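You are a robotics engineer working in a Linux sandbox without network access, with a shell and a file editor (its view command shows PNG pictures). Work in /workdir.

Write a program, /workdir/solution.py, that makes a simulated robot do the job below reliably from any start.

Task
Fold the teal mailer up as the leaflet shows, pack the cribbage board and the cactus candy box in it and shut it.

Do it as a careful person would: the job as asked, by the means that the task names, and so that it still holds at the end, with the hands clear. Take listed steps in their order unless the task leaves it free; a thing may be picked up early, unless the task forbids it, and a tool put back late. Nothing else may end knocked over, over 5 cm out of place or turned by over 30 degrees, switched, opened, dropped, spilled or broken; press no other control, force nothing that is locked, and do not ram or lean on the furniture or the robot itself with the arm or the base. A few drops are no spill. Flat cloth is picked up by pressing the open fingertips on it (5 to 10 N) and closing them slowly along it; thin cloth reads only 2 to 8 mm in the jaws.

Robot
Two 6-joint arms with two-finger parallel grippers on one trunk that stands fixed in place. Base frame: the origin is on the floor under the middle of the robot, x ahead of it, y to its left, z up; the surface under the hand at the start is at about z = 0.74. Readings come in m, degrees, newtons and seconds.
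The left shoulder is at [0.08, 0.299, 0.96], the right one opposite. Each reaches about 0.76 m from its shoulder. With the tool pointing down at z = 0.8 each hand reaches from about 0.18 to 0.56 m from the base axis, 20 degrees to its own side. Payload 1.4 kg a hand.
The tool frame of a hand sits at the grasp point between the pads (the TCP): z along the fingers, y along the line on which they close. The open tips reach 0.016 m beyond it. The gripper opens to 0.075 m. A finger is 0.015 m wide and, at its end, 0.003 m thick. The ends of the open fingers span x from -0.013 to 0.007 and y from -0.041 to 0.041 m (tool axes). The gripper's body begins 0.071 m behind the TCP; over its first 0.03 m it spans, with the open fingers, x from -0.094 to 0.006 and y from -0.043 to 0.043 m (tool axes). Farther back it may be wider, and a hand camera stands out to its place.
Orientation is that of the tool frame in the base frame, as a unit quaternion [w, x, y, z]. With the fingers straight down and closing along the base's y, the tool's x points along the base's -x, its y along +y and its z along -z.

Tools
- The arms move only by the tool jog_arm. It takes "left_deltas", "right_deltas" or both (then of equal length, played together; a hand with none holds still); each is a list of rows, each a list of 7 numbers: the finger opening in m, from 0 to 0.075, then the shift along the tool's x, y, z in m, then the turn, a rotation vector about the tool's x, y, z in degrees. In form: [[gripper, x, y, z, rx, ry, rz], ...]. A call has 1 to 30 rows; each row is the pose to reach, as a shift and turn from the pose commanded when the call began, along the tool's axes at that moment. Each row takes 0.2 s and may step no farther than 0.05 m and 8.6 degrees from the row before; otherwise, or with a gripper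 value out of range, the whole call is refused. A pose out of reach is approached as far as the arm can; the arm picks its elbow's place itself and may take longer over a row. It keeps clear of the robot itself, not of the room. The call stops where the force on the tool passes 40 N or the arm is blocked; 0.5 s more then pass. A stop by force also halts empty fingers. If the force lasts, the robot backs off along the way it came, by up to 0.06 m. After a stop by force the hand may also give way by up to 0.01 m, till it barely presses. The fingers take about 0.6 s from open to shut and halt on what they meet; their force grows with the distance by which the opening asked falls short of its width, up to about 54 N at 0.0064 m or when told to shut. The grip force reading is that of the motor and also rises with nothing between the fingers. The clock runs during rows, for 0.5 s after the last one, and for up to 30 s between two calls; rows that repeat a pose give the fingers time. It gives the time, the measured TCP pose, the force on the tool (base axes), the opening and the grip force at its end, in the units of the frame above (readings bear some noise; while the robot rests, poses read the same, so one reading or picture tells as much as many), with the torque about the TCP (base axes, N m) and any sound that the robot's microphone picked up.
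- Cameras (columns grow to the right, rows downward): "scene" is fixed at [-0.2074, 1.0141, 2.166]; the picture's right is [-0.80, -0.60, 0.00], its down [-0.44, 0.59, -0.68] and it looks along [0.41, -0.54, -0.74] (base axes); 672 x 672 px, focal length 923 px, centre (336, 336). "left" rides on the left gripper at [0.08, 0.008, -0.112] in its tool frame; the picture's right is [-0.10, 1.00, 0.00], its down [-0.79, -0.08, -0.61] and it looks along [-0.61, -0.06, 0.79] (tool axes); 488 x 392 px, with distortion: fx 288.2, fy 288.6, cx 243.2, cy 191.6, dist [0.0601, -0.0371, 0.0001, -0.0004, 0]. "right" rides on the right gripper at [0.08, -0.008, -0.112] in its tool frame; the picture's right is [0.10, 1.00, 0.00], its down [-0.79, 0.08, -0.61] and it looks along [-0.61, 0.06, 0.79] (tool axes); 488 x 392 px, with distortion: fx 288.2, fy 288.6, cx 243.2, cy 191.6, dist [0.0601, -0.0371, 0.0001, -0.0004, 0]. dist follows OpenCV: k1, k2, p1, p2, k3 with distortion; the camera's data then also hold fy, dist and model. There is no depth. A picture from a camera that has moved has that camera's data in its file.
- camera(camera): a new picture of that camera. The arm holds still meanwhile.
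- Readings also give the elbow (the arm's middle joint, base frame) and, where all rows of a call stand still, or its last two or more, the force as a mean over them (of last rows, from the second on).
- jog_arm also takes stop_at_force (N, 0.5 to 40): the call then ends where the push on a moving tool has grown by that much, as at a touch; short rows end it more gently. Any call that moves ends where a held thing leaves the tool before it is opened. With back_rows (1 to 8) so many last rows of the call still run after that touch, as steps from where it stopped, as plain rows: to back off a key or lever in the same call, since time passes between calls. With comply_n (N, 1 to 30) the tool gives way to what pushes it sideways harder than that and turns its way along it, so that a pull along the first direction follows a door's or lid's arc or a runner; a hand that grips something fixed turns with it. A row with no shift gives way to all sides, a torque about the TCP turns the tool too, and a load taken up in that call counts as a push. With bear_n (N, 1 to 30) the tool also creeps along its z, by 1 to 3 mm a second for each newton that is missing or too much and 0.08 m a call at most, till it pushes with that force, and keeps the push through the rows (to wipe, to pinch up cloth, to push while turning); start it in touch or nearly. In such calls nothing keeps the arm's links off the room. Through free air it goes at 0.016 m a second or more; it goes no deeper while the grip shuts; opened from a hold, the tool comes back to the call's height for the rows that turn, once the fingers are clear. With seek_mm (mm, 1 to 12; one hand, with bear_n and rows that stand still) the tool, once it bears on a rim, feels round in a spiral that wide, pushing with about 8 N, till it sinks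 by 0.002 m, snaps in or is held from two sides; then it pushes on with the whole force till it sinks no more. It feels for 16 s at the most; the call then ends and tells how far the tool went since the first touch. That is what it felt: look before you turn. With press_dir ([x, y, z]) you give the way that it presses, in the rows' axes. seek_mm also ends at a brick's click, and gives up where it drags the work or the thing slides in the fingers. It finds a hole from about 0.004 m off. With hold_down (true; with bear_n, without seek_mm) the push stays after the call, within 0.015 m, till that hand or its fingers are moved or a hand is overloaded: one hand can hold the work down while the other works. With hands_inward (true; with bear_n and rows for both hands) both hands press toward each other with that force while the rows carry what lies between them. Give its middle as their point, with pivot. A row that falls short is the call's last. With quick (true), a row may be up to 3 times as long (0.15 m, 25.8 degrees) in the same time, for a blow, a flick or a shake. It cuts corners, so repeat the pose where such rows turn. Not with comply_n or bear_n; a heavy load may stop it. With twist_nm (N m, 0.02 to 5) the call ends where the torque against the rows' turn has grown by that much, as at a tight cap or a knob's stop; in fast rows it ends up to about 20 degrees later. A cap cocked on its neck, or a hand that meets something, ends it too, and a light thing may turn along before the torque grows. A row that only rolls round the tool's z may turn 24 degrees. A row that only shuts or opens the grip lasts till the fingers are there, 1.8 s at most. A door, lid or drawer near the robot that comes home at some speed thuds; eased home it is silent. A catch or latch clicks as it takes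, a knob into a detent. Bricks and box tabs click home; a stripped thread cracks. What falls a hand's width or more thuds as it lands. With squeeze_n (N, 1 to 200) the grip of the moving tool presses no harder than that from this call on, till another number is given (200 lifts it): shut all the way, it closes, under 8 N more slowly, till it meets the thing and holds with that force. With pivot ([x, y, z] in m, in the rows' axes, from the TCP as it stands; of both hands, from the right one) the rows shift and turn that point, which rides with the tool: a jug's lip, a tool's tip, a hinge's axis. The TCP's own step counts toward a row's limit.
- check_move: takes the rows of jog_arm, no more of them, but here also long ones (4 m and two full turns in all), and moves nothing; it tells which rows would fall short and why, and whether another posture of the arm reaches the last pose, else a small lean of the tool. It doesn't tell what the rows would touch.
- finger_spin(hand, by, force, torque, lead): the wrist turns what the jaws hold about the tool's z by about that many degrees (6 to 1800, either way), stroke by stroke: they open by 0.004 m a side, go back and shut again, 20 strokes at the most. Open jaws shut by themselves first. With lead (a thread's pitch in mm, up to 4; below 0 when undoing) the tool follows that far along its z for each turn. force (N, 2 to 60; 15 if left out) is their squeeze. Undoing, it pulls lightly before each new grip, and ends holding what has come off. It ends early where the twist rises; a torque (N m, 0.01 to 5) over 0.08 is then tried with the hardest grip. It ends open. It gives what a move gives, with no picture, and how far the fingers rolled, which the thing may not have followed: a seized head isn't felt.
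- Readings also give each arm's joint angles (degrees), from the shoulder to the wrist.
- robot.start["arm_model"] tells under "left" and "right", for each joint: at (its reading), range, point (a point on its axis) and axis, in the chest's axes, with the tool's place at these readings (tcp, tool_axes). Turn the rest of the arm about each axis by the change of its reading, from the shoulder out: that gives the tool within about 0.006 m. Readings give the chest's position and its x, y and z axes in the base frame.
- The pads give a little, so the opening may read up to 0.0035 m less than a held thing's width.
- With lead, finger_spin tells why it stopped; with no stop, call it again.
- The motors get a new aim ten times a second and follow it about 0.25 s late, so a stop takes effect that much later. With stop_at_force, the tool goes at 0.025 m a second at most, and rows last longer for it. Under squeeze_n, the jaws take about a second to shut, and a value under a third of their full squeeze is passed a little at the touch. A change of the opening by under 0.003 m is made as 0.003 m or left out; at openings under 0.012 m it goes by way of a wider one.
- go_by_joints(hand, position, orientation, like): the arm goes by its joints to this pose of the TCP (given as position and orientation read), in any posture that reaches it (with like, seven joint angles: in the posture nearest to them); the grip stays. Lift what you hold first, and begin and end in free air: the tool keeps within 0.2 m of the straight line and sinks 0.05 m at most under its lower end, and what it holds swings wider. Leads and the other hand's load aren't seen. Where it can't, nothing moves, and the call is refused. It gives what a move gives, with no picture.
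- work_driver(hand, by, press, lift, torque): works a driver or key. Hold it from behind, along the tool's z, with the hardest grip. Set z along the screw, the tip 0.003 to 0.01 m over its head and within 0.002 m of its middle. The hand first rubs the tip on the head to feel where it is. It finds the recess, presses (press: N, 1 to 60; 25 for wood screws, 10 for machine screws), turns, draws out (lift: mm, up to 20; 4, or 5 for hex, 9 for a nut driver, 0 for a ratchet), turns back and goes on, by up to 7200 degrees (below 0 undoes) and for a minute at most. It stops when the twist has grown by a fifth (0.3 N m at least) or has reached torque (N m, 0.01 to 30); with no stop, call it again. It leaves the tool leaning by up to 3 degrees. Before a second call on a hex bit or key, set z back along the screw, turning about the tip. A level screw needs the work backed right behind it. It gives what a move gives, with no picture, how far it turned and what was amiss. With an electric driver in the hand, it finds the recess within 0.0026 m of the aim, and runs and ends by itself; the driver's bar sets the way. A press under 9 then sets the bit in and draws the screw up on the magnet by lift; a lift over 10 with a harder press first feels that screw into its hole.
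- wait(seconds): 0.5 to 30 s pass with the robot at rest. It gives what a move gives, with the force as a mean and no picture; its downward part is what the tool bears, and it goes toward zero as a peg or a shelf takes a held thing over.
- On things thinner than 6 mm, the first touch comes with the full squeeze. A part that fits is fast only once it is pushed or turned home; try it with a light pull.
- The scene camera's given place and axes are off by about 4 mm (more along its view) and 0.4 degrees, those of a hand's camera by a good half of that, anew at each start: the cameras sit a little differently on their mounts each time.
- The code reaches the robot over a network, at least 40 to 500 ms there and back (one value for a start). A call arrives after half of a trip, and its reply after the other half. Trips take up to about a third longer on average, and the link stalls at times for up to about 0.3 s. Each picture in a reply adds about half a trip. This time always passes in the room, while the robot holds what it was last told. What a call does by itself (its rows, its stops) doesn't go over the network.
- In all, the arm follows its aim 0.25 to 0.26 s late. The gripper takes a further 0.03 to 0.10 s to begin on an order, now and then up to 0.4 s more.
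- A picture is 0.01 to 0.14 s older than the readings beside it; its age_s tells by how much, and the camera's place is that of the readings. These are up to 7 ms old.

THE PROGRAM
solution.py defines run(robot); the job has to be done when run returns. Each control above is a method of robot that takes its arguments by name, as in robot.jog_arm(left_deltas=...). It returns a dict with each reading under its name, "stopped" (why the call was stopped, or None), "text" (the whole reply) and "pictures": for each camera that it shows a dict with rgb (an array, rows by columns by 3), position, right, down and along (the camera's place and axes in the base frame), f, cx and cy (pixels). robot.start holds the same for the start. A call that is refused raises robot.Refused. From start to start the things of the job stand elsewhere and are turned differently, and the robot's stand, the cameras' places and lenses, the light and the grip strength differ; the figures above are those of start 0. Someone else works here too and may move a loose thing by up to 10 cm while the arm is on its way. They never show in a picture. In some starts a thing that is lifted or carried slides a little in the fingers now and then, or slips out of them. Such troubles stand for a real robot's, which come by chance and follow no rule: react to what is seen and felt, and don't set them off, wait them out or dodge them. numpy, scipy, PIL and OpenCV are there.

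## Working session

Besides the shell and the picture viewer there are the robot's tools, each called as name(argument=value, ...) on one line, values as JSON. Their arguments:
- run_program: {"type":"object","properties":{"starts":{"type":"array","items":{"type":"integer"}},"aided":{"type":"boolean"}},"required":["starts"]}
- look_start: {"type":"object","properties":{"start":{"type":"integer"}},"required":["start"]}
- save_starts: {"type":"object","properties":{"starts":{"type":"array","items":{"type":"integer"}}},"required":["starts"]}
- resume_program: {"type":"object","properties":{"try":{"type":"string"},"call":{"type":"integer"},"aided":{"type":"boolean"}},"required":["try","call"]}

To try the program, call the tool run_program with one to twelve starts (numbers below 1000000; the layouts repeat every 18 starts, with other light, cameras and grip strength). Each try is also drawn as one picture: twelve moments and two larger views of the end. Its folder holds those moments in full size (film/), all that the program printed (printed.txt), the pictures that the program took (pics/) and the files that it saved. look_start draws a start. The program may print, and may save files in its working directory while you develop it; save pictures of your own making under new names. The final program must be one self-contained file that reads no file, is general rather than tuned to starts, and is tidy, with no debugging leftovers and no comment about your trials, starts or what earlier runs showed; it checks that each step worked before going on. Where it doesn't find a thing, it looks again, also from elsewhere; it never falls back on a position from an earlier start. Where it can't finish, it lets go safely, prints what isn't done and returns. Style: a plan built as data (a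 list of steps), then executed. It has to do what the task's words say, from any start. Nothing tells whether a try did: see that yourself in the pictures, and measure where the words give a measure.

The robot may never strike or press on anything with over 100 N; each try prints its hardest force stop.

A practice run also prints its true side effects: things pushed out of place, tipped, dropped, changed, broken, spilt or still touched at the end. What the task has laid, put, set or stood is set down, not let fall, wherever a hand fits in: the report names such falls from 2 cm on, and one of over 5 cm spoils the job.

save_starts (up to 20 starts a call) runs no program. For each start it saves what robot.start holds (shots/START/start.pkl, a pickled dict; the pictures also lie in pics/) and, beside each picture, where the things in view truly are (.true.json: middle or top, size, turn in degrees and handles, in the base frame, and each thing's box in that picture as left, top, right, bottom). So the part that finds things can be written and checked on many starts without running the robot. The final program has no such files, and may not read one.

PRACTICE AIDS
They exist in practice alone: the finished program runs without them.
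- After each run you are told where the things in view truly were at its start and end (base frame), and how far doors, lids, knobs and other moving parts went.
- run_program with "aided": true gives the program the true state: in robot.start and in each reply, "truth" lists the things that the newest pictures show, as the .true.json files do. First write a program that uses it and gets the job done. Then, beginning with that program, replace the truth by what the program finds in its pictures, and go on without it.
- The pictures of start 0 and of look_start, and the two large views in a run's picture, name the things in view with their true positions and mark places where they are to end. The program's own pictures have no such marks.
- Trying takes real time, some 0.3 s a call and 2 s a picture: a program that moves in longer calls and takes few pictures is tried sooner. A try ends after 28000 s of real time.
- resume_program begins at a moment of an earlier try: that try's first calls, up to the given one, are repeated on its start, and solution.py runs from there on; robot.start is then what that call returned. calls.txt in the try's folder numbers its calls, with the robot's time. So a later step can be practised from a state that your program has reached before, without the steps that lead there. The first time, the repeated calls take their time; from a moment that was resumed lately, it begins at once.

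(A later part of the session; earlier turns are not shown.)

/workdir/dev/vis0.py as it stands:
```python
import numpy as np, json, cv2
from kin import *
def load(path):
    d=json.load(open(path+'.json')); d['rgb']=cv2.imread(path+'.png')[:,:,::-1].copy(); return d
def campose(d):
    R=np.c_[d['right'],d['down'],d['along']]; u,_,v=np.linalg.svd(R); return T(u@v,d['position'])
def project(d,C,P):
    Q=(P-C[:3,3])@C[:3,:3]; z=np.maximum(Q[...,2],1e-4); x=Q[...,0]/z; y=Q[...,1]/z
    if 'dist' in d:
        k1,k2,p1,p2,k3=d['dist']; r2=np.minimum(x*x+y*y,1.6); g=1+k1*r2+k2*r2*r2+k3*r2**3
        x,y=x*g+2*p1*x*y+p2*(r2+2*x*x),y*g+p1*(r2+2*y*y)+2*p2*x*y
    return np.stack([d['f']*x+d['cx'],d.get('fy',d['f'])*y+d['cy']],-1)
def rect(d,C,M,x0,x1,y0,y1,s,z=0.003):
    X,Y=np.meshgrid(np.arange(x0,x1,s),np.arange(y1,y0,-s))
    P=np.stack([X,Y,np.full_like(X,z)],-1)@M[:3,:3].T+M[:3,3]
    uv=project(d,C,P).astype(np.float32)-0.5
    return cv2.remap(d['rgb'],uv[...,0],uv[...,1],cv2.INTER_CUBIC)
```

```bash
cd /workdir; cat dev/est.py dev/card.py dev/kin.py
```

```text
import numpy as np, cv2
from scipy.ndimage import map_coordinates
from kin import *
from vis0 import campose, project
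from card import PAN, frames, inside, TH
from tips import find_tip
H=('left','right'); TIP=T(None,[0,0,.016]); rad=np.radians
NAMES=list(PAN); HINGES=NAMES[1:]
ANC=np.zeros((len(NAMES),len(HINGES)),bool)
for _i,_n in enumerate(NAMES):
    while _n!='base': ANC[_i,HINGES.index(_n)]=True; _n=PAN[_n]['parent']
def se3(v): return T(rv(v[3:]),v[:3])
def dlog(A,B):
    D=inv(A)@B; return np.r_[D[:3,3],logR(D[:3,:3])]
def cut_edges(step=.004):
    out=[]
    def run(i,a,b,test=True):
        a=np.array(a);b=np.array(b); L=np.linalg.norm(b-a); t=(b-a)/L; nn=np.array([t[1],-t[0]]); N=max(1,round(L/step))
        for j in range(N):
            q=a+t*L*(j+.5)/N; n=NAMES[i]
            if test:
                if any(inside(o['poly'],q+nn*.0012) for o in PAN.values()): continue
                if n=='fw' and abs(q[0])<.012: continue
                if n[1:]=='iw' and abs(q[1])<.011: continue
            out.append([i,*q,*nn])
    for i,n in enumerate(NAMES):
        poly=PAN[n]['poly']
        for a,b in zip(poly,np.roll(poly,-1,0)): run(i,a,b)
    for s in(1,-1):
        c=np.array([(79.2,-11),(79.2,11),(84,11),(84,-11)])[::s]*[s,1]/1000
        for a,b in zip(c,np.roll(c,-1,0)): run(0,a,b,False)
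    arc=[(.01*np.cos(a),-.1146+.01*np.sin(a)) for a in rad(np.linspace(160,20,7))]
    for a,b in zip(arc,arc[1:]): run(1,a,b,False)
    o=np.array(out); return o[:,0].astype(int),o[:,1:3],o[:,3:5]
E_OWN,E_P,E_N=cut_edges()
TIP_PIX={'left':((166,162),(322,149)),'right':((166,149),(322,162))}
def rays(d,uv):
    K=np.array([[d['f'],0,d['cx']],[0,d.get('fy',d['f']),d['cy']],[0,0,1]])
    q=cv2.undistortPoints(np.array(uv,float).reshape(-1,1,2),K,np.array(d.get('dist',np.zeros(5)),float)).reshape(-1,2)
    return np.c_[q,np.ones(len(q))]
class World:
    BOX=slice(48,54); ANG=slice(54,70); SC=slice(70,76)
    LOC=np.r_[[.001]*3,rad([.2]*3)]
    def __init__(s,arms):
        s.arm=arms; s.x=np.zeros(76)
        a=np.r_[rad([1.5,2,2,3,3,3]),[.003]*3,rad([.4,.4,1]),[.012]*3,rad([.3,.7,.3]),s.LOC]
        s.P=np.diag(np.r_[a,a,.005,.005,.002,rad([.1,.1,1]),rad([.2]*16),[.003,.003,.006],rad([.3]*3)]**2)
        s.qlast={h:None for h in H}; s.shift={h:[] for h in H}
    def sl(s,h): k=24*H.index(h); return slice(k,k+24)
    def tip(s,h,q,x=None):
        c=(s.x if x is None else x)[s.sl(h)]; a=s.arm[h]
        F=a.fk(q+c[:6]); F[:3,3]-=a.pt[0]; F=se3(c[12:18])@F; F[:3,3]+=a.pt[0]
        return F@se3(c[6:12]+c[18:])@TIP
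    def ik(s,h,G,q):
        a=s.arm[h]
        for i in range(3): q,e=a.ik(a.fk(q)@inv(s.tip(h,q))@G,q)
        return q,e
    def box(s,x=None):
        b=(s.x if x is None else x)[s.BOX]; return T(rv([0,0,b[5]])@rv([b[3],b[4],0]),b[:3])
    def angles(s,x=None): return dict(zip(HINGES,np.degrees((s.x if x is None else x)[s.ANG])))
    def reset(s,i,val,sd):
        s.P[i,:]=0; s.P[:,i]=0; s.P[i,i]=sd**2; s.x[i]=val
    def set_angle(s,n,a,sd): s.reset(54+HINGES.index(n),rad(a),rad(sd))
    def loosen(s,mm,deg,tilt=0):
        for i,v in((48,mm/1e3),(49,mm/1e3),(53,rad(deg))): s.P[i,i]+=v*v
    def moved(s,h,q):
        if s.qlast[h] is not None:
            r=.98*np.exp(-np.linalg.norm(q-s.qlast[h])/rad(60)); k=s.sl(h).start; i=slice(k+18,k+24)
            s.x[i]*=r; s.P[i,:]*=r; s.P[:,i]*=r; s.P[i,i]+=np.diag(s.LOC**2*(1-r*r))
        s.qlast[h]=q
    def see_tips(s,h,d,mount):
        uv=[find_tip(d['rgb'],g,0) for g in TIP_PIX[h]]
        if any(u is None for u in uv): return
        r=rays(d,uv)@mount[:3,:3].T; r/=r[:,2:]; k=.0775/np.linalg.norm(r[0]-r[1])
        s.shift[h].append(np.array([.0063,.0007,.0126-.016])-(mount[:3,3]+k*r.mean(0)))
    def mount(s,h,m):
        m=m.copy()
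        if s.shift[h]: m[:3,3]+=np.median(s.shift[h],0)
        return m
    def camera(s,c,q,m,x):
        return m@se3(x[s.SC]) if c=='scene' else s.tip(c,q,x)@m
    def camera_jac(s,c,q,m,x):
        C=s.camera(c,q,m,x); J=np.zeros((6,len(x))); sl=s.SC if c=='scene' else s.sl(c)
        for i in range(sl.start,sl.stop):
            y=x.copy(); y[i]+=1e-5; D=inv(C)@s.camera(c,q,m,y); J[:,i]=np.r_[D[:3,3],D[2,1],D[0,2],D[1,0]]/1e-5
        return C,J
    def edges(s,d,C,Jc,x):
        B=s.box(x); Fd=frames(s.angles(x)); F=np.array([B@Fd[n] for n in NAMES])
        cam=np.einsum('kji,kj->ki',F[:,:3,:3],C[:3,3]-F[:,:3,3])
        R=F[E_OWN,:3,:3]; z=np.where(cam[E_OWN,2]>TH/2,TH,0)
        P=np.einsum('kij,kj->ki',R,np.c_[E_P,z])+F[E_OWN,:3,3]; N=np.einsum('kij,kj->ki',R[:,:,:2],E_N); Tg=np.cross(R[:,:,2],N)
        view=P-C[:3,3]; ok=(view@C[:3,2]>.03)&(np.abs((view*R[:,:,2]).sum(1))>.2*np.linalg.norm(view,axis=1))
        for k,n in enumerate(NAMES):
            L=(P+N*.0003-F[k,:3,3])@F[k,:3,:3]
            for zz in(0,TH):
                t=(zz-cam[k,2])/(L[:,2]-cam[k,2]+1e-12); hit=cam[k,:2]+t[:,None]*(L[:,:2]-cam[k,:2])
                ok&=~((t>0)&((1-t)*np.linalg.norm(view,axis=1)>.002)&(E_OWN!=k)&inside(PAN[n]['poly'],hit,.001))
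        uv=project(d,C,P); G=np.stack([(project(d,C,P+v)-uv)/1e-5 for v in np.eye(3)*1e-5],-1)
        tg=np.einsum('kij,kj->ki',G,Tg); n=np.c_[tg[:,1],-tg[:,0]]; n/=np.linalg.norm(n,axis=1)[:,None]+1e-12
        g=np.einsum('ki,kij->kj',n,G); sg=np.sign((g*N).sum(1))[:,None]; n*=sg; g*=sg
        J=-np.c_[g@C[:3,:3],np.cross(view,g)@C[:3,:3]]@Jc
        J[:,48:51]=g; m=np.cross(P-B[:3,3],g); J[:,51:53]=m@rv([0,0,x[53]])[:,:2]; J[:,53]=m[:,2]
        for j,nm in enumerate(HINGES):
            f=F[j+1]; ax=f[:3,:3]@PAN[nm]['ax']; pv=f[:3,:3]@PAN[nm]['piv']+f[:3,3]
            J[:,54+j]=ANC[E_OWN,j]*(np.cross(P-pv,g)@ax)
        h,w=d['rgb'].shape[:2]; ok&=(uv>3).all(1)&(uv[:,0]<w-3)&(uv[:,1]<h-3)
        return uv,n,J,ok
    def fit(s,c,d,q,m,draw=None):
        f=d['rgb'].astype(np.float32); te=np.maximum((f[...,1]+f[...,2])/2-f[...,0],0); rel=te/(f.max(2)+10)
        x=s.x.copy(); Pi=np.linalg.inv(s.P); Lp=np.linalg.cholesky(s.P); rng=np.random.default_rng(0); none=dict(n=0,of=0,rms=0,chi=0,ok=False)
        for cap in(45,25,10,4,2.5,2):
            C,Jc=s.camera_jac(c,q,m,x); uv,n,J,ok=s.edges(d,C,Jc,x); uv,n,J=uv[ok],n[ok],J[ok]
            if len(uv)<10: return none
            Jw=J@Lp; sd=np.linalg.norm(Jw,axis=1)
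            if cap>10 and 3*sd.max()<cap/2: continue
            rg=np.clip(3.5*sd,2,cap); R=np.ceil(rg.max())+1
            t=np.arange(-R-3,R+3.1,.5); S=uv[:,None]+n[:,None]*t[None,:,None]-.5
            smp=lambda im:map_coordinates(im,[S[...,1],S[...,0]],order=1,cval=np.nan)
            g=smp(te); r=smp(rel); t=t[6:-6]
            sc=np.nan_to_num((g[:,4:-8]-g[:,8:-4])/(np.maximum(g[:,:-12],g[:,2:-10])+10))*(r[:,1:-11]>.2)
            pk=np.zeros_like(sc,bool); pk[:,1:-1]=(sc[:,1:-1]>=sc[:,:-2])&(sc[:,1:-1]>sc[:,2:])
            cand=pk&(sc>.22)&(np.abs(t)<=rg[:,None]+.5)
            j=np.argsort(-sc*cand,1)[:,:3]; i=np.arange(len(j))[:,None]; have=cand[i,j]
            j=np.clip(j,1,len(t)-2); a,b,e=sc[i,j-1],sc[i,j],sc[i,j+1]
            off=np.where(have,t[j]+.5*np.clip(.5*(a-e)/np.minimum(a-2*b+e,-1e-6),-1,1)+.3,1e3)
            if have[:,0].sum()<10: return none
            dx=np.zeros(len(x)); tol=max(cap/15,.8)
            if cap>=10: dx=s.x-x+Lp@consensus(Jw,off-(J@(s.x-x))[:,None],tol,rng)
            for k in(2,1.4,1):
                res=off-(J@dx)[:,None]; pick=np.abs(res).argmin(1); res=res[i[:,0],pick]; W=1/(1+(res/(k*tol))**2)**2/max(1,tol)**2*(np.abs(res)<20)
                A=Pi+J.T@(J*W[:,None]); dx=np.linalg.solve(A,J.T@(W*off[i[:,0],pick])+Pi@(s.x-x))
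            x=x+dx
        inl=np.abs(res)<1
        info=dict(n=int(inl.sum()),of=len(uv),rms=float(np.sqrt(np.median(res[inl]**2))) if inl.any() else 0,chi=float((x-s.x)@Pi@(x-s.x)))
        info['ok']=info['n']>=max(20,.25*len(uv))
        if draw is not None:
            im=cv2.resize(d['rgb'],None,fx=2,fy=2,interpolation=cv2.INTER_CUBIC)
            for p,k in zip(uv,inl): cv2.circle(im,(int(p[0]*2),int(p[1]*2)),1,(255,255,0) if k else (255,0,0),-1)
            cv2.imwrite(draw,im[:,:,::-1])
        if info['ok']: s.x=x; s.P=np.linalg.inv(A); s.P=(s.P+s.P.T)/2
        return info
def consensus(J,off,tol,rng,N=300):
    """the unit-normal unknowns that put most edge points on one of their candidate offsets"""
    U,S,V=np.linalg.svd(J,full_matrices=False); k=int(np.clip((S>2*tol).sum(),1,16)); B=U[:,:k]*S[:k]
    z=np.zeros((N,k)); P=np.tile(np.eye(k),(N,1,1)); idx=np.nonzero(off[:,0]<500)[0]; a=np.arange(N)
    for step in range(2*k+8):
        i=rng.choice(idx,N); Pb=np.einsum('nij,nj->ni',P,B[i]); var=(Pb*B[i]).sum(1)+tol**2
        r=off[i]-(z*B[i]).sum(1)[:,None]; j=(r**2/var[:,None]/2-rng.gumbel(size=r.shape)).argmin(1); r=r[a,j]
        K=Pb/var[:,None]*(r*r<9*var)[:,None]; z+=K*r[:,None]; P-=K[:,:,None]*Pb[:,None,:]
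    res=np.abs(off[idx][None]-(z@B[idx].T)[:,:,None]).min(2)
    return V[:k].T@z[(np.exp(-(res/tol)**2/2).sum(1)-.7*(z*z).sum(1)).argmax()]
import numpy as np, cv2
from kin import *
from vis0 import project, campose, load
from scipy.ndimage import map_coordinates
TH=0.003
def sym(half): return half+[(-x,y) for x,y in half[::-1]]
def symy(half): return half+[(x,-y) for x,y in half[::-1]]
def build(outl):
    P={}
    def add(n,par,piv,ax,poly): P[n]=dict(parent=par,piv=np.array([*piv,1.5])/1000,ax=np.array([*ax,0.]),poly=np.array(poly,float)/1000)
    add('base',None,(0,0),(1,0),sym([(88.3,-51.5),(88.3,51.5)]))
    add('fw','base',(0,-51.5),(-1,0),outl['fw'])
    add('bw','base',(0,51.5),(1,0),outl['bw'])
    add('l','bw',(0,114.6),(1,0),outl['l'])
    add('tf','l',(0,214),(1,0),outl['tf'])
    for s,c in((1,'r'),(-1,'l')):
        m=lambda poly,t=1:[(s*x,t*y) for x,y in poly][::s*t]
        add(c+'fe','fw',(s*85,0),(0,-s),m(outl['ear'],-1))
        add(c+'be','bw',(s*85,0),(0,-s),m(outl['ear']))
        add(c+'ow','base',(s*88.3,0),(0,-s),m(outl['ow']))
        add(c+'wt',c+'ow',(s*151.3,0),(0,-s),m(outl['wt']))
        add(c+'iw',c+'wt',(s*158.1,0),(0,-s),m(outl['iw']))
        add(c+'lw','l',(s*77.3,0),(0,-s),m(outl['lw']))
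    return P
OUT=dict(fw=sym([(85.5,-114.6),(85.5,-51.5)]),bw=sym([(85.5,51.5),(85.5,114.6)]),l=sym([(78.1,114.6),(78.1,214.2)]),
 tf=sym([(72.6,214),(72.5,252),(66.4,265.4),(53,271.6)]),
 ear=[(85,55),(128,55),(132.4,58.5),(132.4,96.8),(107,111.4),(85,112.4)],
 ow=symy([(88.3,-53.3),(152.3,-53.1)]),wt=symy([(151.3,-48.8),(158.1,-48.8)]),iw=symy([(158.1,-48.8),(219.5,-45.9)]),
 lw=[(77.3,115.6),(97.9,123.3),(118.5,141.5),(131.2,159.8),(131,189.4),(77.3,208.2)])
PAN=build(OUT)
def frames(ang,PAN=None):
    PAN=PAN or globals()['PAN']
    F={}
    for n,p in PAN.items():
        if p['parent'] is None: F[n]=np.eye(4); continue
        R=rv(p['ax']*np.radians(ang.get(n,0.))); F[n]=F[p['parent']]@T(R,p['piv']-R@p['piv'])
    if ang.get('_root'): A=inv(F[ang['_root']]); F={n:A@f for n,f in F.items()}
    return F
def inside(poly,q,m=0):
    e=np.roll(poly,-1,0)-poly; n=np.c_[e[:,1],-e[:,0]]; n/=np.linalg.norm(n,axis=1)[:,None]
    return (q@n.T-(poly*n).sum(1)<m).all(-1)
def flat_edges(PAN,step=0.004):
    pts=[];nr=[];own=[]
    for n,p in PAN.items():
        poly=p['poly']
        for k,(a,b) in enumerate(zip(poly,np.roll(poly,-1,0))):
            L=np.linalg.norm(b-a); t=(b-a)/L; nn=np.array([t[1],-t[0]]); N=max(1,int(L/step))
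            for j in range(N):
                q=a+t*L*(j+.5)/N
                if any(inside(o['poly'],q+nn*0.005) for o in PAN.values()): continue
                if n=='fw' and abs(q[0])<.014: continue
                if n[1:]=='iw' and abs(q[1])<.011: continue
                pts.append(q);nr.append(nn);own.append((n,k))
    return np.array(pts),np.array(nr),own
def teal(rgb):
    f=rgb.astype(np.float32); return (f[...,1]+f[...,2])/2-f[...,0]
def fit_flat(d,C,M,ranges=(25,15,8,4,3,2),show=False,PAN=PAN):
    """C: camera pose in base; returns camera pose in mailer frame"""
    pts,nr,own=flat_edges(PAN); P=np.c_[pts,np.full(len(pts),TH)]; N=np.c_[nr,np.zeros(len(nr))]
    X0=inv(M)@C; X=X0.copy(); f=d['rgb'].astype(np.float32); te=teal(d['rgb']); val=f.max(2); h,w=te.shape
    rel=te/(val+10)
    for rg in ranges:
        uv=project(d,X,P); tg=project(d,X,P+np.cross([0,0,1],N)*1e-3)-uv; n=np.c_[tg[:,1],-tg[:,0]]; n/=np.linalg.norm(n,axis=1)[:,None]+1e-12
        n*=np.sign(((project(d,X,P+N*1e-3)-uv)*n).sum(1))[:,None]
        s=np.arange(-rg-3,rg+3.1,.5); S=uv[:,None]+n[:,None]*s[None,:,None]-.5
        samp=lambda im:map_coordinates(im,[S[...,1],S[...,0]],order=1,cval=np.nan)
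        r=samp(rel); g=samp(np.maximum(te,0))
        sc=g[:,:-4]-g[:,4:]; sc=sc[:,4:-4]
        ok=(r[:,:-12]>.2)&(r[:,12:]<.1)
        sc=np.nan_to_num(sc); j=np.where(ok,sc,0).argmax(1); i=np.arange(len(j)); good=ok[i,j]&(j>0)&(j<sc.shape[1]-1)
        good&=((P-X[:3,3])@X[:3,2]>0.03)
        out=np.nanmin(np.stack([r[i,np.minimum(j+k,r.shape[1]-1)] for k in (12,14,16,18,20,24)]),0); good&=out<-.12
        j=np.clip(j,1,sc.shape[1]-2); a,b,c=sc[i,j-1],sc[i,j],sc[i,j+1]
        off=s[j+6]+.5*np.clip(.5*(a-c)/np.minimum(a-2*b+c,-1e-6),-1,1)
        tgt=uv+n*(off[:,None]+.3)
        for it in range(4):
            res=lambda Y:((project(d,Y,P[good])-tgt[good])*n[good]).sum(1)
            e=res(X); up=lambda v:X@T(rv(v[3:]),v[:3])
            J=np.array([(res(up(np.eye(6)[k]*1e-5))-e)/1e-5 for k in range(6)]).T
            W=1/(1+(e/max(rg/4,.5))**2)
            D=inv(X0)@X; x=np.r_[D[:3,3],logR(D[:3,:3])]; Pr=np.diag(1/np.array([.015]*3+[.06]*3)**2)
            X=up(-np.linalg.solve(J.T@(J*W[:,None])+Pr,J.T@(W*e)+Pr@x))
    e=res(X)
    return X,dict(n=int(good.sum()),rms=float(np.sqrt(np.median(e**2))),tgt=tgt,good=good,own=own,P=P,N=N)
def backproj(d,X,uv,z=TH):
    K=np.array([[d['f'],0,d['cx']],[0,d.get('fy',d['f']),d['cy']],[0,0,1]])
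    q=cv2.undistortPoints(np.array(uv,float).reshape(-1,1,2),K,np.array(d.get('dist',np.zeros(5)),float)).reshape(-1,2)
    r=np.c_[q,np.ones(len(q))]@X[:3,:3].T
    return X[:3,3]+r*((z-X[2,3])/r[:,2])[:,None]
NOM={'fw':(0,-82.7),'bw':(0,83.4),'l':(0,164.6),'tf':(0,242.1),'rfe':(107.55,-81.5),'rbe':(107.55,81.6),'row':(120,0),'rwt':(154.9,0),'riw':(188.8,0),'rlw':(100.3,164.2)}
for _k in list(NOM):
    if _k[0]=='r': NOM['l'+_k[1:]]=(-NOM[_k][0],NOM[_k][1])
def short(n): return ''.join(w[0] for w in n.replace('teal mailer ','').split())
def truthM(tr):
    """true pose of the flat blank from the parts' centres"""
    A=[];B=[]
    for t in tr:
        if t['name']=='teal mailer': A.append((0,0));B.append(t['centre'][:2]);y=t['yaw']
        elif 'now' in t and abs(t['now'])<2: A.append(NOM[short(t['name'])]);B.append(t['centre'][:2])
    A=np.array(A)/1000;B=np.array(B); a=(A-A.mean(0))@[1,1j];b=(B-B.mean(0))@[1,1j]
    th=np.degrees(np.angle((b*a.conj()).sum())) if len(A)>2 else y
    R=Rz(th); return T(R,[*(B.mean(0)-R[:2,:2]@A.mean(0)),0.74])
import numpy as np
from scipy.spatial.transform import Rotation as Rot
def rv(v): 
    v=np.asarray(v,float); a=np.linalg.norm(v)
    if a<1e-12: return np.eye(3)
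    k=v/a; K=np.array([[0,-k[2],k[1]],[k[2],0,-k[0]],[-k[1],k[0],0]])
    return np.eye(3)+np.sin(a)*K+(1-np.cos(a))*K@K
def logR(R): return Rot.from_matrix(R).as_rotvec()
def Rx(d): return rv([np.radians(d),0,0])
def Ry(d): return rv([0,np.radians(d),0])
def Rz(d): return rv([0,0,np.radians(d)])
def T(R=None,p=(0,0,0)):
    M=np.eye(4)
    if R is not None: M[:3,:3]=R
    M[:3,3]=p; return M
def inv(M): return T(M[:3,:3].T,-M[:3,:3].T@M[:3,3])
def q2R(q): return Rot.from_quat([q[1],q[2],q[3],q[0]]).as_matrix()
def R2q(R):
    q=Rot.from_matrix(R).as_quat(); return [float(q[3]),float(q[0]),float(q[1]),float(q[2])]
DOWN=np.diag([-1.,1,-1])
def tool(z,x):
    z=np.array(z,float); z/=np.linalg.norm(z); x=np.array(x,float); x-=z*(x@z); x/=np.linalg.norm(x)
    return np.c_[x,np.cross(z,x),z]
IDX=[0,1,3,4,5,6]
class Arm:
    def __init__(s,start,hand):
        m=start['arm_model'][hand]; c=np.array(start['chest position'])
        s.q0=np.radians(np.array(m['at'])[IDX]); s.lim=np.radians(np.array(m['range'])[IDX])
        s.pt=np.array(m['point'])[IDX]+c; a=np.array(m['axis'])[IDX]; s.ax=a/np.linalg.norm(a,axis=1)[:,None]
        R=np.array(m['tool_axes']).T; u,_,v=np.linalg.svd(R)
        s.T0=T(u@v,np.array(m['tcp'])+c)
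    def fk(s,q,full=False):
        M=np.eye(4); P=[];A=[]
        for i in range(6):
            P.append(M[:3,:3]@s.pt[i]+M[:3,3]); A.append(M[:3,:3]@s.ax[i])
            R=rv(s.ax[i]*(q[i]-s.q0[i])); M=M@T(R,s.pt[i]-R@s.pt[i])
        M=M@s.T0
        if not full: return M
        P=np.array(P);A=np.array(A)
        J=np.r_[np.cross(A,M[:3,3]-P).T,A.T]
        return M,J,P
    def ik(s,G,q=None,n=60,margin=0):
        if q is None: q=s.seed(G)
        q=np.array(q,float); W=np.array([1,1,1,.2,.2,.2])
        lo=s.lim[:,0]+np.radians(margin);hi=s.lim[:,1]-np.radians(margin)
        for i in range(n):
            M,J,_=s.fk(q,True)
            e=np.r_[G[:3,3]-M[:3,3],logR(G[:3,:3]@M[:3,:3].T)]*W
            if np.linalg.norm(e)<1e-5: break
            J=J*W[:,None]
            d=np.linalg.solve(J.T@J+1e-5*np.eye(6),J.T@e)
            d*=min(1,0.4/np.abs(d).max())
            q=np.clip(q+d,lo,hi)
        return q,np.linalg.norm(e)
    def seed(s,G):
        w=G[:3,3]-0.17*G[:3,2]-s.pt[0]; a=np.arctan2(w[1],w[0])*s.ax[0][2]
        return np.r_[a,np.radians([35,90,50,90,0])]
```

```bash
cd /workdir; cat dev/plan.py dev/hand.py dev/p_flap.py dev/p_close.py dev/dry.py dev/p_wing.py
```

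```text
import numpy as np, pickle, cv2
from kin import *; from card import PAN,frames; from hand import *
from scipy.spatial import ConvexHull, cKDTree
from functools import lru_cache
rad=np.radians; TIP=T(None,[0,0,.016]); H=('left','right')
_st=pickle.load(open('/workdir/shots/0/start.pkl','rb')); ARM={h:Arm(_st,h) for h in H}
KJ=np.array([80,80,80,10,10,10.])
def ori(az,lx=0,ly=0): return rv(rad([-ly,lx,0]))@tool((0,0,-1),(np.cos(rad(az)),np.sin(rad(az)),0))
def pose(p,o,off=(0,0,0)): return T(ori(*o),np.array(p,float)/1000)@T(None,-np.array(off,float)/1000)
def surf(v,step):
    out=[v]
    for t in ConvexHull(v).simplices:
        a,b,c=v[t]; n=int(np.ceil(max(np.linalg.norm(b-a),np.linalg.norm(c-a),np.linalg.norm(c-b))/step))
        i,j=np.meshgrid(np.arange(n+1),np.arange(n+1)); k=i+j<=n; out.append(a+np.outer(i[k],b-a)/n+np.outer(j[k],c-a)/n)
    p=np.concatenate(out); _,i=np.unique(np.round(p/step*1.3),axis=0,return_index=True); return np.r_[v,p[i]]
@lru_cache(None)
def cloud(g,h):
    P=hand_parts(g/1000,h); pts=[surf(v,.004 if k[0]=='f' and k[2] in'01' else .008) for k,v in P.items()]
    return np.concatenate(pts),np.concatenate([[k]*len(p) for k,p in zip(P,pts)])
EDG={}
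for n,p in PAN.items():
    e=np.roll(p['poly'],-1,0)-p['poly']; nn=np.c_[e[:,1],-e[:,0]]; nn/=np.linalg.norm(nn,axis=1)[:,None]; EDG[n]=(nn,(p['poly']*nn).sum(1))
def panel_dist(P,F):
    D=[]
    for n,f in F.items():
        L=(P-f[:3,3])@f[:3,:3]; d2=(L[:,:2]@EDG[n][0].T-EDG[n][1]).max(1); dz=np.abs(L[:,2]-.0015)-.0015
        D.append(np.hypot(np.maximum(d2,0),np.maximum(dz,0))+np.minimum(np.maximum(d2,dz),0))
    D.append(P[:,2]); return np.array(D)
def capsules(h,q):
    M,J,p=ARM[h].fk(q,True); A=J[3:].T; G=M@TIP; up=np.cross(A[2],p[3]-p[2]); up/=np.linalg.norm(up); ln=lambda a,b,r,n:[(*(a+(b-a)*t),r) for t in np.linspace(0,1,n)]
    s=A[4]*np.sign(A[4]@(p[4]-p[5]))
    return np.array(ln(p[1],p[2],.045,6)+ln(p[2]-up*.05,p[3],.04,9)+ln(p[3]-A[3]*.015,p[3]+A[3]*.015,.042,2)+ln(p[4]+s*.015,p[4]+s*.035,.04,2))
def solve(h,G,q=None):
    q1,e=ARM[h].ik(G@inv(TIP),q,n=40)
    if e>1e-3 and q is not None: q1,e=ARM[h].ik(G@inv(TIP),None,n=40)
    return q1,e
def margin(h,q): l=ARM[h].lim; return np.degrees(np.minimum(q-l[:,0],l[:,1]-q))
def stand_dist(P,x0=.475,y0=-.04):
    u=np.array([np.sin(rad(35)),np.cos(rad(35))]); v=P[:,[0,2]]-[x0,.74]; d=np.c_[v@[-u[1],u[0]],v@u-.36,P[:,1]-y0]
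    return np.linalg.norm(np.maximum(d,0),axis=1)+np.minimum(d.max(1),0)
def check(M,ang,hands,qs=None):
    """hands: {h:(pose in box frame, gap mm, force in box frame)} -> dict of (value, what)"""
    F=frames(ang); names=list(F)+['table']; r={}; W={}; qs={} if qs is None else qs
    for h,(G,g,Fo) in hands.items():
        c,lab=cloud(int(g),h); P=c@G[:3,:3].T+G[:3,3]; far=np.linalg.norm(c,axis=1) if g<10 else -c[:,2]
        D=panel_dist(P,F)*1000; k=far>.012 if not np.any(Fo) or g>10 else far>.024; need=np.minimum(far*1000/60,1)[k]; S=D[:,k]/need; i,j=np.unravel_index(S.argmin(),S.shape)
        r[h[0]+'card']=(S[i,j],f'{lab[k][j]}/{names[i]}'); r[h[0]+'pen']=(np.maximum(10-S.min(0),0).mean(),'')
        q,e=solve(h,M@G,qs.get(h)); qs[h]=q
        Mq,J,_=ARM[h].fk(q,True); Jt=J[:3]+np.cross(J[3:].T,Mq[:3,2]*.016).T; qc=q+Jt.T@(M[:3,:3]@np.array(Fo,float))/KJ
        m=np.minimum(margin(h,q),margin(h,qc)); m[2]=min(m[2],np.degrees(min(q[2],qc[2]))-25); r[h[0]+'joint']=(m.min()-e*1000,f'J{m.argmin()+1}')
        r[h[0]+'flex']=(25-np.degrees(np.abs(qc-q)[3:]).max(),'')
        Gc=ARM[h].fk(qc)@TIP; Pw=np.r_[P@M[:3,:3].T+M[:3,3],(c@Gc[:3,:3].T+Gc[:3,3])[far>.05]][::2]; cap=np.r_[capsules(h,q),capsules(h,qc)]; W[h]=(Pw,cap)
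        A=np.r_[np.c_[Pw,np.zeros(len(Pw))],cap[np.r_[6:19,25:38]]]
        r[h[0]+'shelf']=((np.hypot(np.maximum(A[:,0]-.14,0),np.maximum(np.abs(A[:,2]-.87)-.025,0))-A[:,3]).min()*1000,'')
        r[h[0]+'stand']=((stand_dist(A[:,:3])-A[:,3]).min()*1000,'')
        cb=(cap[6:19,:3]-M[:3,3])@M[:3,:3]; Dc=(panel_dist(cb,F)-cap[6:19,3])*1000; r[h[0]+'arm']=(Dc.min(),names[Dc.min(1).argmin()])
    if len(W)==2:
        (a,ca),(b,cb)=W.values(); ta,tb=cKDTree(a),cKDTree(b)
        d=[ta.query(b,distance_upper_bound=.06)[0].min(),(ta.query(cb[:,:3])[0]-cb[:,3]).min(),(tb.query(ca[:,:3])[0]-ca[:,3]).min(),(np.linalg.norm(ca[:,None,:3]-cb[None,:,:3],axis=2)-ca[:,None,3]-cb[None,:,3]).min()]
        r['hands']=(min(min(d),.06)*1000,['hh','hL-aR','hR-aL','aa'][int(np.argmin(d))])
    return r
WANT=dict(flex=10,card=12,joint=10,shelf=25,arm=20,ands=22,stand=20)
def path(Ms,states):
    worst={}; cost=0
    for M in Ms:
        qs={}
        for k,(ang,hands) in enumerate(states):
            for n,(v,w) in check(M,ang,hands,qs).items():
                if n[1:]=='pen': cost+=v*20; continue
                cost+=max(0,1-v/WANT[n[1:]])**2 if v>-WANT[n[1:]] else 4-v/WANT[n[1:]]
                if n not in worst or v<worst[n][0]: worst[n]=(v,w,k)
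    return cost,worst
def report(w): return ' '.join(f'{n}={v:.0f}({t}@{k})' for n,(v,t,k) in w.items() if v<2*WANT[n[1:]])
def optimise(Ms,make,x0,sd,reg=.02,n=250,seed=0):
    rng=np.random.default_rng(seed); x0=np.array(x0,float); sd=np.array(sd,float)
    f=lambda x:path(Ms,make(x))[0]+reg*(((x-x0)/sd)**2).sum(); x=x0.copy(); c=f(x); s=.6
    for i in range(n):
        y=x+s*sd*rng.normal(size=len(x))*(rng.random(len(x))<.5); d=f(y)
        if d<c: x,c=y,d; s=min(1,s*1.4)
        else: s=max(.08,s*.96)
    x=np.round(x); c,w=path(Ms,make(x)); print(x.astype(int).tolist(),round(c,2),report(w),flush=True); return x
def boxpose(x,y,yaw): return T(Rz(yaw),(x,y,.74))
def at(ang,n,x,y,z=0): return (frames(ang)[n]@[x/1000,y/1000,z/1000,1])[:3]*1000
def draw(M,states,out='/workdir/pics/a.png',views=((0,0),(90,0),(0,89)),sc=.75):
    rows=[]
    for az,el in views:
        V=Rx(el-90)@Rz(-az); row=[]
        for ang,hands in states:
            im=np.full((330,400,3),235,np.uint8); items=[]
            for n,f in frames(ang).items():
                p=PAN[n]['poly']; items.append((np.r_[np.c_[p,0*p[:,0]],np.c_[p,0*p[:,0]+.003]]@f[:3,:3].T+f[:3,3],(150,150,40)))
            for h,(G,g,_) in hands.items():
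                col=(90,90,220) if h=='left' else (220,120,90); q,_=solve(h,M@G); Mi=inv(M)
                items+=[(v@G[:3,:3].T+G[:3,3],col) for v in hand_parts(g/1000,h).values()]+[(v@Mi[:3,:3].T+Mi[:3,3],col) for k,v in arm_parts(ARM[h],q).items() if k[0]=='j']
            for v,col in sorted([(v@V.T,c) for v,c in items],key=lambda t:t[0][:,2].mean()):
                hull=cv2.convexHull(np.c_[200+v[:,0]*1000*sc,(300 if el<45 else 190)-v[:,1]*1000*sc].astype(np.int32)); o=im.copy(); cv2.fillPoly(o,[hull],col); im=cv2.addWeighted(o,.55,im,.45,0); cv2.polylines(im,[hull],True,(30,30,30),1)
            row.append(im)
        rows.append(np.hstack(row))
    cv2.imwrite(out,np.vstack(rows))
def multi(Ms,make,x0s,sd,n=200,reg=.02):
    import os,sys
    for k in(0,1):
        if os.fork()==0:
            for x0 in x0s[k::2]: optimise(Ms,make,x0,sd,reg,n)
    os.wait(); os.wait()
def corner(o,d,gap=0,soft=.15):
    v=ori(*o).T@np.array(d,float); v/=np.linalg.norm(v)
    return np.array([7*np.clip(v[0]/soft,-1,1),(gap/2+3)*np.clip(v[1]/soft,-1,1),0])
def cpose(p,o,d,gap=0): return pose(p,o,corner(o,d,gap))
def report(w): return ' '.join(f'{n}={v:.0f}({t}@{k})' for n,(v,t,k) in w.items() if v<1.4*WANT[n[1:]])
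A=np.array
def contact(ang,n,E,u,o,s=15):
    f=frames(ang)[n]; e=at(ang,n,*E); nz=f[:3,2]; a=ori(*o)[:,2]; uu=f[:3,:2]@A(u,float)
    return pose(e+s*(a if a@nz<0 else uu),o,corner(o,nz)),nz
def holder(p,o,F=15): return (cpose(p,o,(0,0,-1)),0,(0,0,-F))
def pusher(ang,n,E,u,o,s=15,T=3): G,nz=contact(ang,n,E,u,o,s); return (G,0,nz*T)
import numpy as np
from kin import *
def boxv(x,y,z): return np.array([(a,b,c) for a in x for b in y for c in z],float)
def cyl(a,b,r,n=10):
    a=np.array(a,float);b=np.array(b,float); d=(b-a)/np.linalg.norm(b-a); u=np.cross(d,[.3,.5,.8]); u/=np.linalg.norm(u); v=np.cross(d,u)
    ring=r*(np.outer(np.cos(np.arange(n)*2*np.pi/n),u)+np.outer(np.sin(np.arange(n)*2*np.pi/n),v)); return np.r_[a+ring,b+ring]
SEC=[(0,-7,7,3),(-25,-20,7,6),(-50,-48,7,13),(-72,-92,7,26),(-86,-92,7,26)]
def hand_parts(gap,h):
    """convex pieces in the fingertip frame, m"""
    P={}
    for s in(1,-1):
        for k,(a,b) in enumerate(zip(SEC,SEC[1:])):
            P[f"f{'+' if s>0 else '-'}{k}"]=np.concatenate([boxv(c[1:3],(s*gap*500,s*(gap*500+c[3])),c[:1]) for c in(a,b)])
    P['rail']=boxv((-94,6),(-43,43),(-87,-108))
    P['body']=cyl((-44,0,-100),(-44,0,-215),32)
    c=8 if h=='left' else -8
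    P['stalk']=cyl((-20,c,-135),(80,c,-135),6,6)
    P['cam']=boxv((66,98),(c-15,c+15),(-122,-152))
    return {k:v/1000 for k,v in P.items()}
def arm_parts(arm,q):
    M,J,p=arm.fk(q,True); A=J[3:].T
    up=np.cross(A[2],p[3]-p[2]); up/=np.linalg.norm(up)
    return dict(upper=cyl(p[1],p[2],.042),elbow=cyl(p[2]-A[2]*.05,p[2]+A[2]*.05,.042),fore=cyl(p[2]-up*.05,p[3],.036),j4=cyl(p[3]-A[3]*.04,p[3]+A[3]*.04,.035),j5=cyl(p[4],p[4]+A[4]*np.sign(A[4]@(p[4]-p[5]))*.055,.036))
from p_wing import *
import plan
plan.WANT['joint']=16; plan.WANT['card']=10; plan.WANT['shelf']=35
def flapB(h,flip,top):
    s=ops.sgn(h)
    def make(x):
        st=[]
        for l,tf,d in((0,0,45),(0,0,0),(top/2,10,0),(top,14,0)):
            ang=dict(base,l=l,tf=tf,llw=90,rlw=90); G=T(Rx(l+tf)@Ry(s*x[0])@ori((180 if s<0 else 0)+flip),at(ang,'tf',s*np.clip(x[1],0,45),214+33,1.5)/1000)@T(None,(0,0,-d/1000))
            st.append((dict(ang,tf=tf if d else tf),{h:(G,11,(0,0,-2*(d==0)))}))
        return st
    return make
if __name__=='__main__':
    h=sys.argv[1]; s=ops.sgn(h)
    for top in(50,58):
      for flip in(0,):
        for p in((370,0,-90),(380,s*40,-90-s*20)):
          print(h,top,flip,end=' '); opt(flapB(h,flip,top),list(p)+[35,30],[20,50,20,15,8],170)
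from p_wing import *
import plan
plan.WANT['joint']=16; plan.WANT['card']=10
def close(h):
    s=ops.sgn(h); g=ops.other(h)
    def make(x):
        st=[]
        for u,l,tf,F in((0,0,0,.5),(.5,40,10,.7),(1,86,20,1.5),(1.5,82,65,3),(2,53,102,4),(2,62,115,4)):
            ang=dict(base,l=l,tf=tf,llw=90,rlw=90); nz=frames(ang)['tf'][:3,2]
            o=ops.mir([np.interp(u,(0,1,2),x[i:9:3]) for i in range(3)],s); hs={h:(pose(at(ang,'tf',s*x[12],214+38),o,corner(o,nz)),0,F*nz)}
            if u>=1: o=ops.mir(x[9:12],-s); hs[g]=(pose((s*x[12],53,35),o,corner(o,(0,-1,0))),0,(0,-2,0))
            st.append((ang,hs))
        return st
    return make
if __name__=='__main__':
    h=sys.argv[1]; s=ops.sgn(h)
    for p,x0 in(((340,0,-90),[180,-35,10,180,-30,0,180,-25,-15,180,-25,18,20]),((340,-s*60,-90+s*25),[240,-35,5,220,-30,0,200,-25,-15,180,-25,18,20]),((340,s*40,-90-s*25),[240,-35,5,220,-30,0,200,-25,-15,180,-25,18,20])):
        print(h,end=' '); opt(close(h),list(p)+x0,[15,40,15]+[25,10,10]*4+[8],220)
"""dry-run an op in the box frame, then search the box pose that suits both arms"""
from ops import *
import plan, itertools, os
class Nop:
    def __getattr__(s,k): return lambda *a,**kw:{}
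class Dry:
    def __init__(s,ang,**des):
        s.M=np.eye(4); s.ang=dict(ang); s.des=dict(des); s.F={h:np.zeros(3) for h in H}; s.grip={h:.003 for h in H}; s.at={}; s.st=[]; s.r=Nop(); s.w=Nop(); s.tags=[]
    Q=Q
    def tip(s,h): return s.des[h]
    def look(s,*a,**k): pass
    cam=where=note=look
    def show(s,tag,*a,**k): s.tags.append((len(s.st)-1,tag))
    def go(s,left=None,right=None,gl=None,gr=None,Fl=None,Fr=None,**kw):
        way={h:([p] if isinstance(p,np.ndarray) else list(p)) for h,p in (('left',left),('right',right)) if p is not None}
        for i in range(max([len(p) for p in way.values()]+[1])):
            for h,p in way.items(): s.des[h]=p[min(i,len(p)-1)]
            for h,F,g in((L,Fl,gl),(R,Fr,gr)):
                if F is not None: F=A(F,float).reshape(-1,3); s.F[h]=F[min(i,len(F)-1)]
                if g is not None: g=np.atleast_1d(g); s.grip[h]=g[min(i,len(g)-1)]
            s.st.append((dict(s.ang),{h:(G,s.grip[h]*1000,s.F[h]) for h,G in s.des.items()}))
    def travel(s,**kw): s.go(**kw)
def margins(M,st):
    out={}
    for h in H:
        q=None; last=None; w=(99,'',0)
        for k,(_,hands) in enumerate(st):
            if h not in hands or hands[h][0] is last: continue
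            last=hands[h][0]; q,e=plan.solve(h,M@last,q); m=plan.margin(h,q); m[2]=(np.degrees(q[2])-20)/2
            w=min(w,(m.min()-e*1000,f'J{m.argmin()+1}',k))
            if w[0]<-5: break
        out[h]=w
        if w[0]<-5: break
    return out
def search(st,xs=(.34,.37),ys=(-.1,-.05,0,.05,.1),yaws=(-60,-75,-90,-105,-120),top=5,keep=14):
    r=[]
    for p in itertools.product(xs,ys,yaws): m=margins(boxpose(*p),st); r.append((min(v[0] for v in m.values()),p,m))
    r=[t for t in r if t[0]>5]; o=[]
    for v,p,m in r:
        w=plan.path([boxpose(*p)],st[::1 if len(r)<keep else 2])[1]; w={n:v for n,v in w.items() if n[1:] in('shelf','arm','ands','stand')}
        o.append((min(v,*[x[0] for n,x in w.items() if n[1:]!='arm']),p,' '.join(f'{h[0]}{v:.0f}({j}@{k})' for h,(v,j,k) in m.items()),plan.report(w)))
    for t in sorted(o,reverse=True)[:top]: print(*t[1:])
from plan import *
import ops,sys
base=dict(fw=90,bw=90,rfe=90,rbe=90,lfe=90,lbe=90,row=90,rwt=87,riw=93,low=90,lwt=87,liw=93)
def opt(make,x0,sd,n=200,reg=.02,seed=0):
    rng=np.random.default_rng(seed); x0=A(x0,float); sd=A(sd,float)
    f=lambda x:path([boxpose(x[0]/1000,x[1]/1000,x[2])],make(x[3:]))
    cost=lambda x:f(x)[0]+reg*(((x-x0)/sd)**2).sum(); x=x0.copy(); c=cost(x); s=.6
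    for i in range(n):
        y=x+s*sd*rng.normal(size=len(x))*(rng.random(len(x))<.4); d=cost(y)
        if d<c: x,c=y,d; s=min(1,s*1.4)
        else: s=max(.1,s*.96)
    x=np.round(x); c,w=f(x); print(x.astype(int).tolist(),round(c,2),report(w),flush=True)
def wing(h):
    s=ops.sgn(h); g=ops.other(h); n=h[0]+'lw'
    def make(x):
        st=[]
        for th,l in((-15,0),(30,12),(70,10),(110,0),(142,-3)):
            ang=dict(base,l=l,**{n:th}); t=(th+15)/157
            if h=='left': ang['rlw']=84
            o=ops.mir(x[:3]*(1-t)+x[3:6]*t,s); nz=frames(ang)[n][:3,2]
            st.append((ang,{h:(pose(at(ang,n,s*(77.3+36),114.6+58),o,corner(o,nz)),0,2*nz),g:(ops.wallgrip(g,46,38),3,(0,0,-5))}))
        return st
    return make
def flap(h,flip):
    s=ops.sgn(h); g=ops.other(h)
    def make(x):
        st=[]
        for ph in(0,40,80,112):
            ang=dict(base,tf=ph,rlw=84,llw=84); G=T(Rx(ph)@Ry(s*x[0])@ori((180 if s<0 else 0)+flip),at(ang,'tf',s*x[1],214+x[2],1.5)/1000)
            st.append((ang,{h:(G,3,(0,0,0)),g:(ops.wallgrip(g,46,38),3,(0,0,-5))}))
        return st
    return make
if __name__=='__main__':
    k=sys.argv[1]
    if k=='w':
        for h,y in(('left',50),('right',20)):
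            for az in(180,250): print(h,end=' '); opt(wing(h),[370,y,-90,az,-45,5,az,-45,-20],[15,40,12,30,10,10,30,10,10],120)
    else:
        for h,y,yaw in(('left',-30,-80),('right',80,-100)):
            for flip in(0,180): print(h,flip,end=' '); opt(flap(h,flip),[380,y,yaw,55,55,32],[20,40,15,12,1,3],120)
```

```bash
cd /workdir; ls runs/082_start11 runs/082_start11/film; ls runs/083_start11/pics | tail; cat runs/083_start11/printed.txt | tail -30
```

```text
runs/082_start11:
calls.txt
film
film.png
fit036.png
fit037.png
fit038.png
fit039.png
fit040.png
pics
printed.txt
solution.py

runs/082_start11/film:
00_542s.png
01_542s.png
02_570s.png
03_570s.png
04_570s.png
05_601s.png
06_601s.png
07_634s.png
08_634s.png
09_634s.png
10_644s.png
11_644s.png
428_left.json
428_left.png
434_left.json
434_left.png
resume t 644.2 644.4
behind |l[-24.2 77.6 200.4] e[2.6 2.9 -0.5] F[-1 -0 -0] bw=89 fw=90 lbe=89 liw=93 llw=91 low=90 lwt=86 rbe=89 riw=93 rlw=90 row=90 rwt=86
lid42/10 |l[-22.9 -34.2 166.7] e[1.0 3.1 1.7] F[0 2 1] |r[329.0 59.9 158.2] e[2.1 2.2 -0.1] F[-0 0 -1] |M[6 -64 1] 21 t0 bw=91 l=8
lid78/15 |l[-17.8 -65.2 93.9] e[3.9 19.7 5.4] F[-1 2 2] |r[329.1 60.0 158.2] e[2.2 2.3 -0.1] F[-1 -0 1] |M[23 -93 1] 24 t0 l=19
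lid86/22 |l[-17.2 -61.9 71.8] e[4.6 24.3 6.8] F[-1 2 3] |r[329.1 60.0 158.2] e[2.2 2.3 -0.1] F[1 -1 1] |M[28 -99 1] 19 t0 l=22 tf=2
   no IK right 0.027 [ 34.  79.   8.  88.  50. -58.]
ABORT
```

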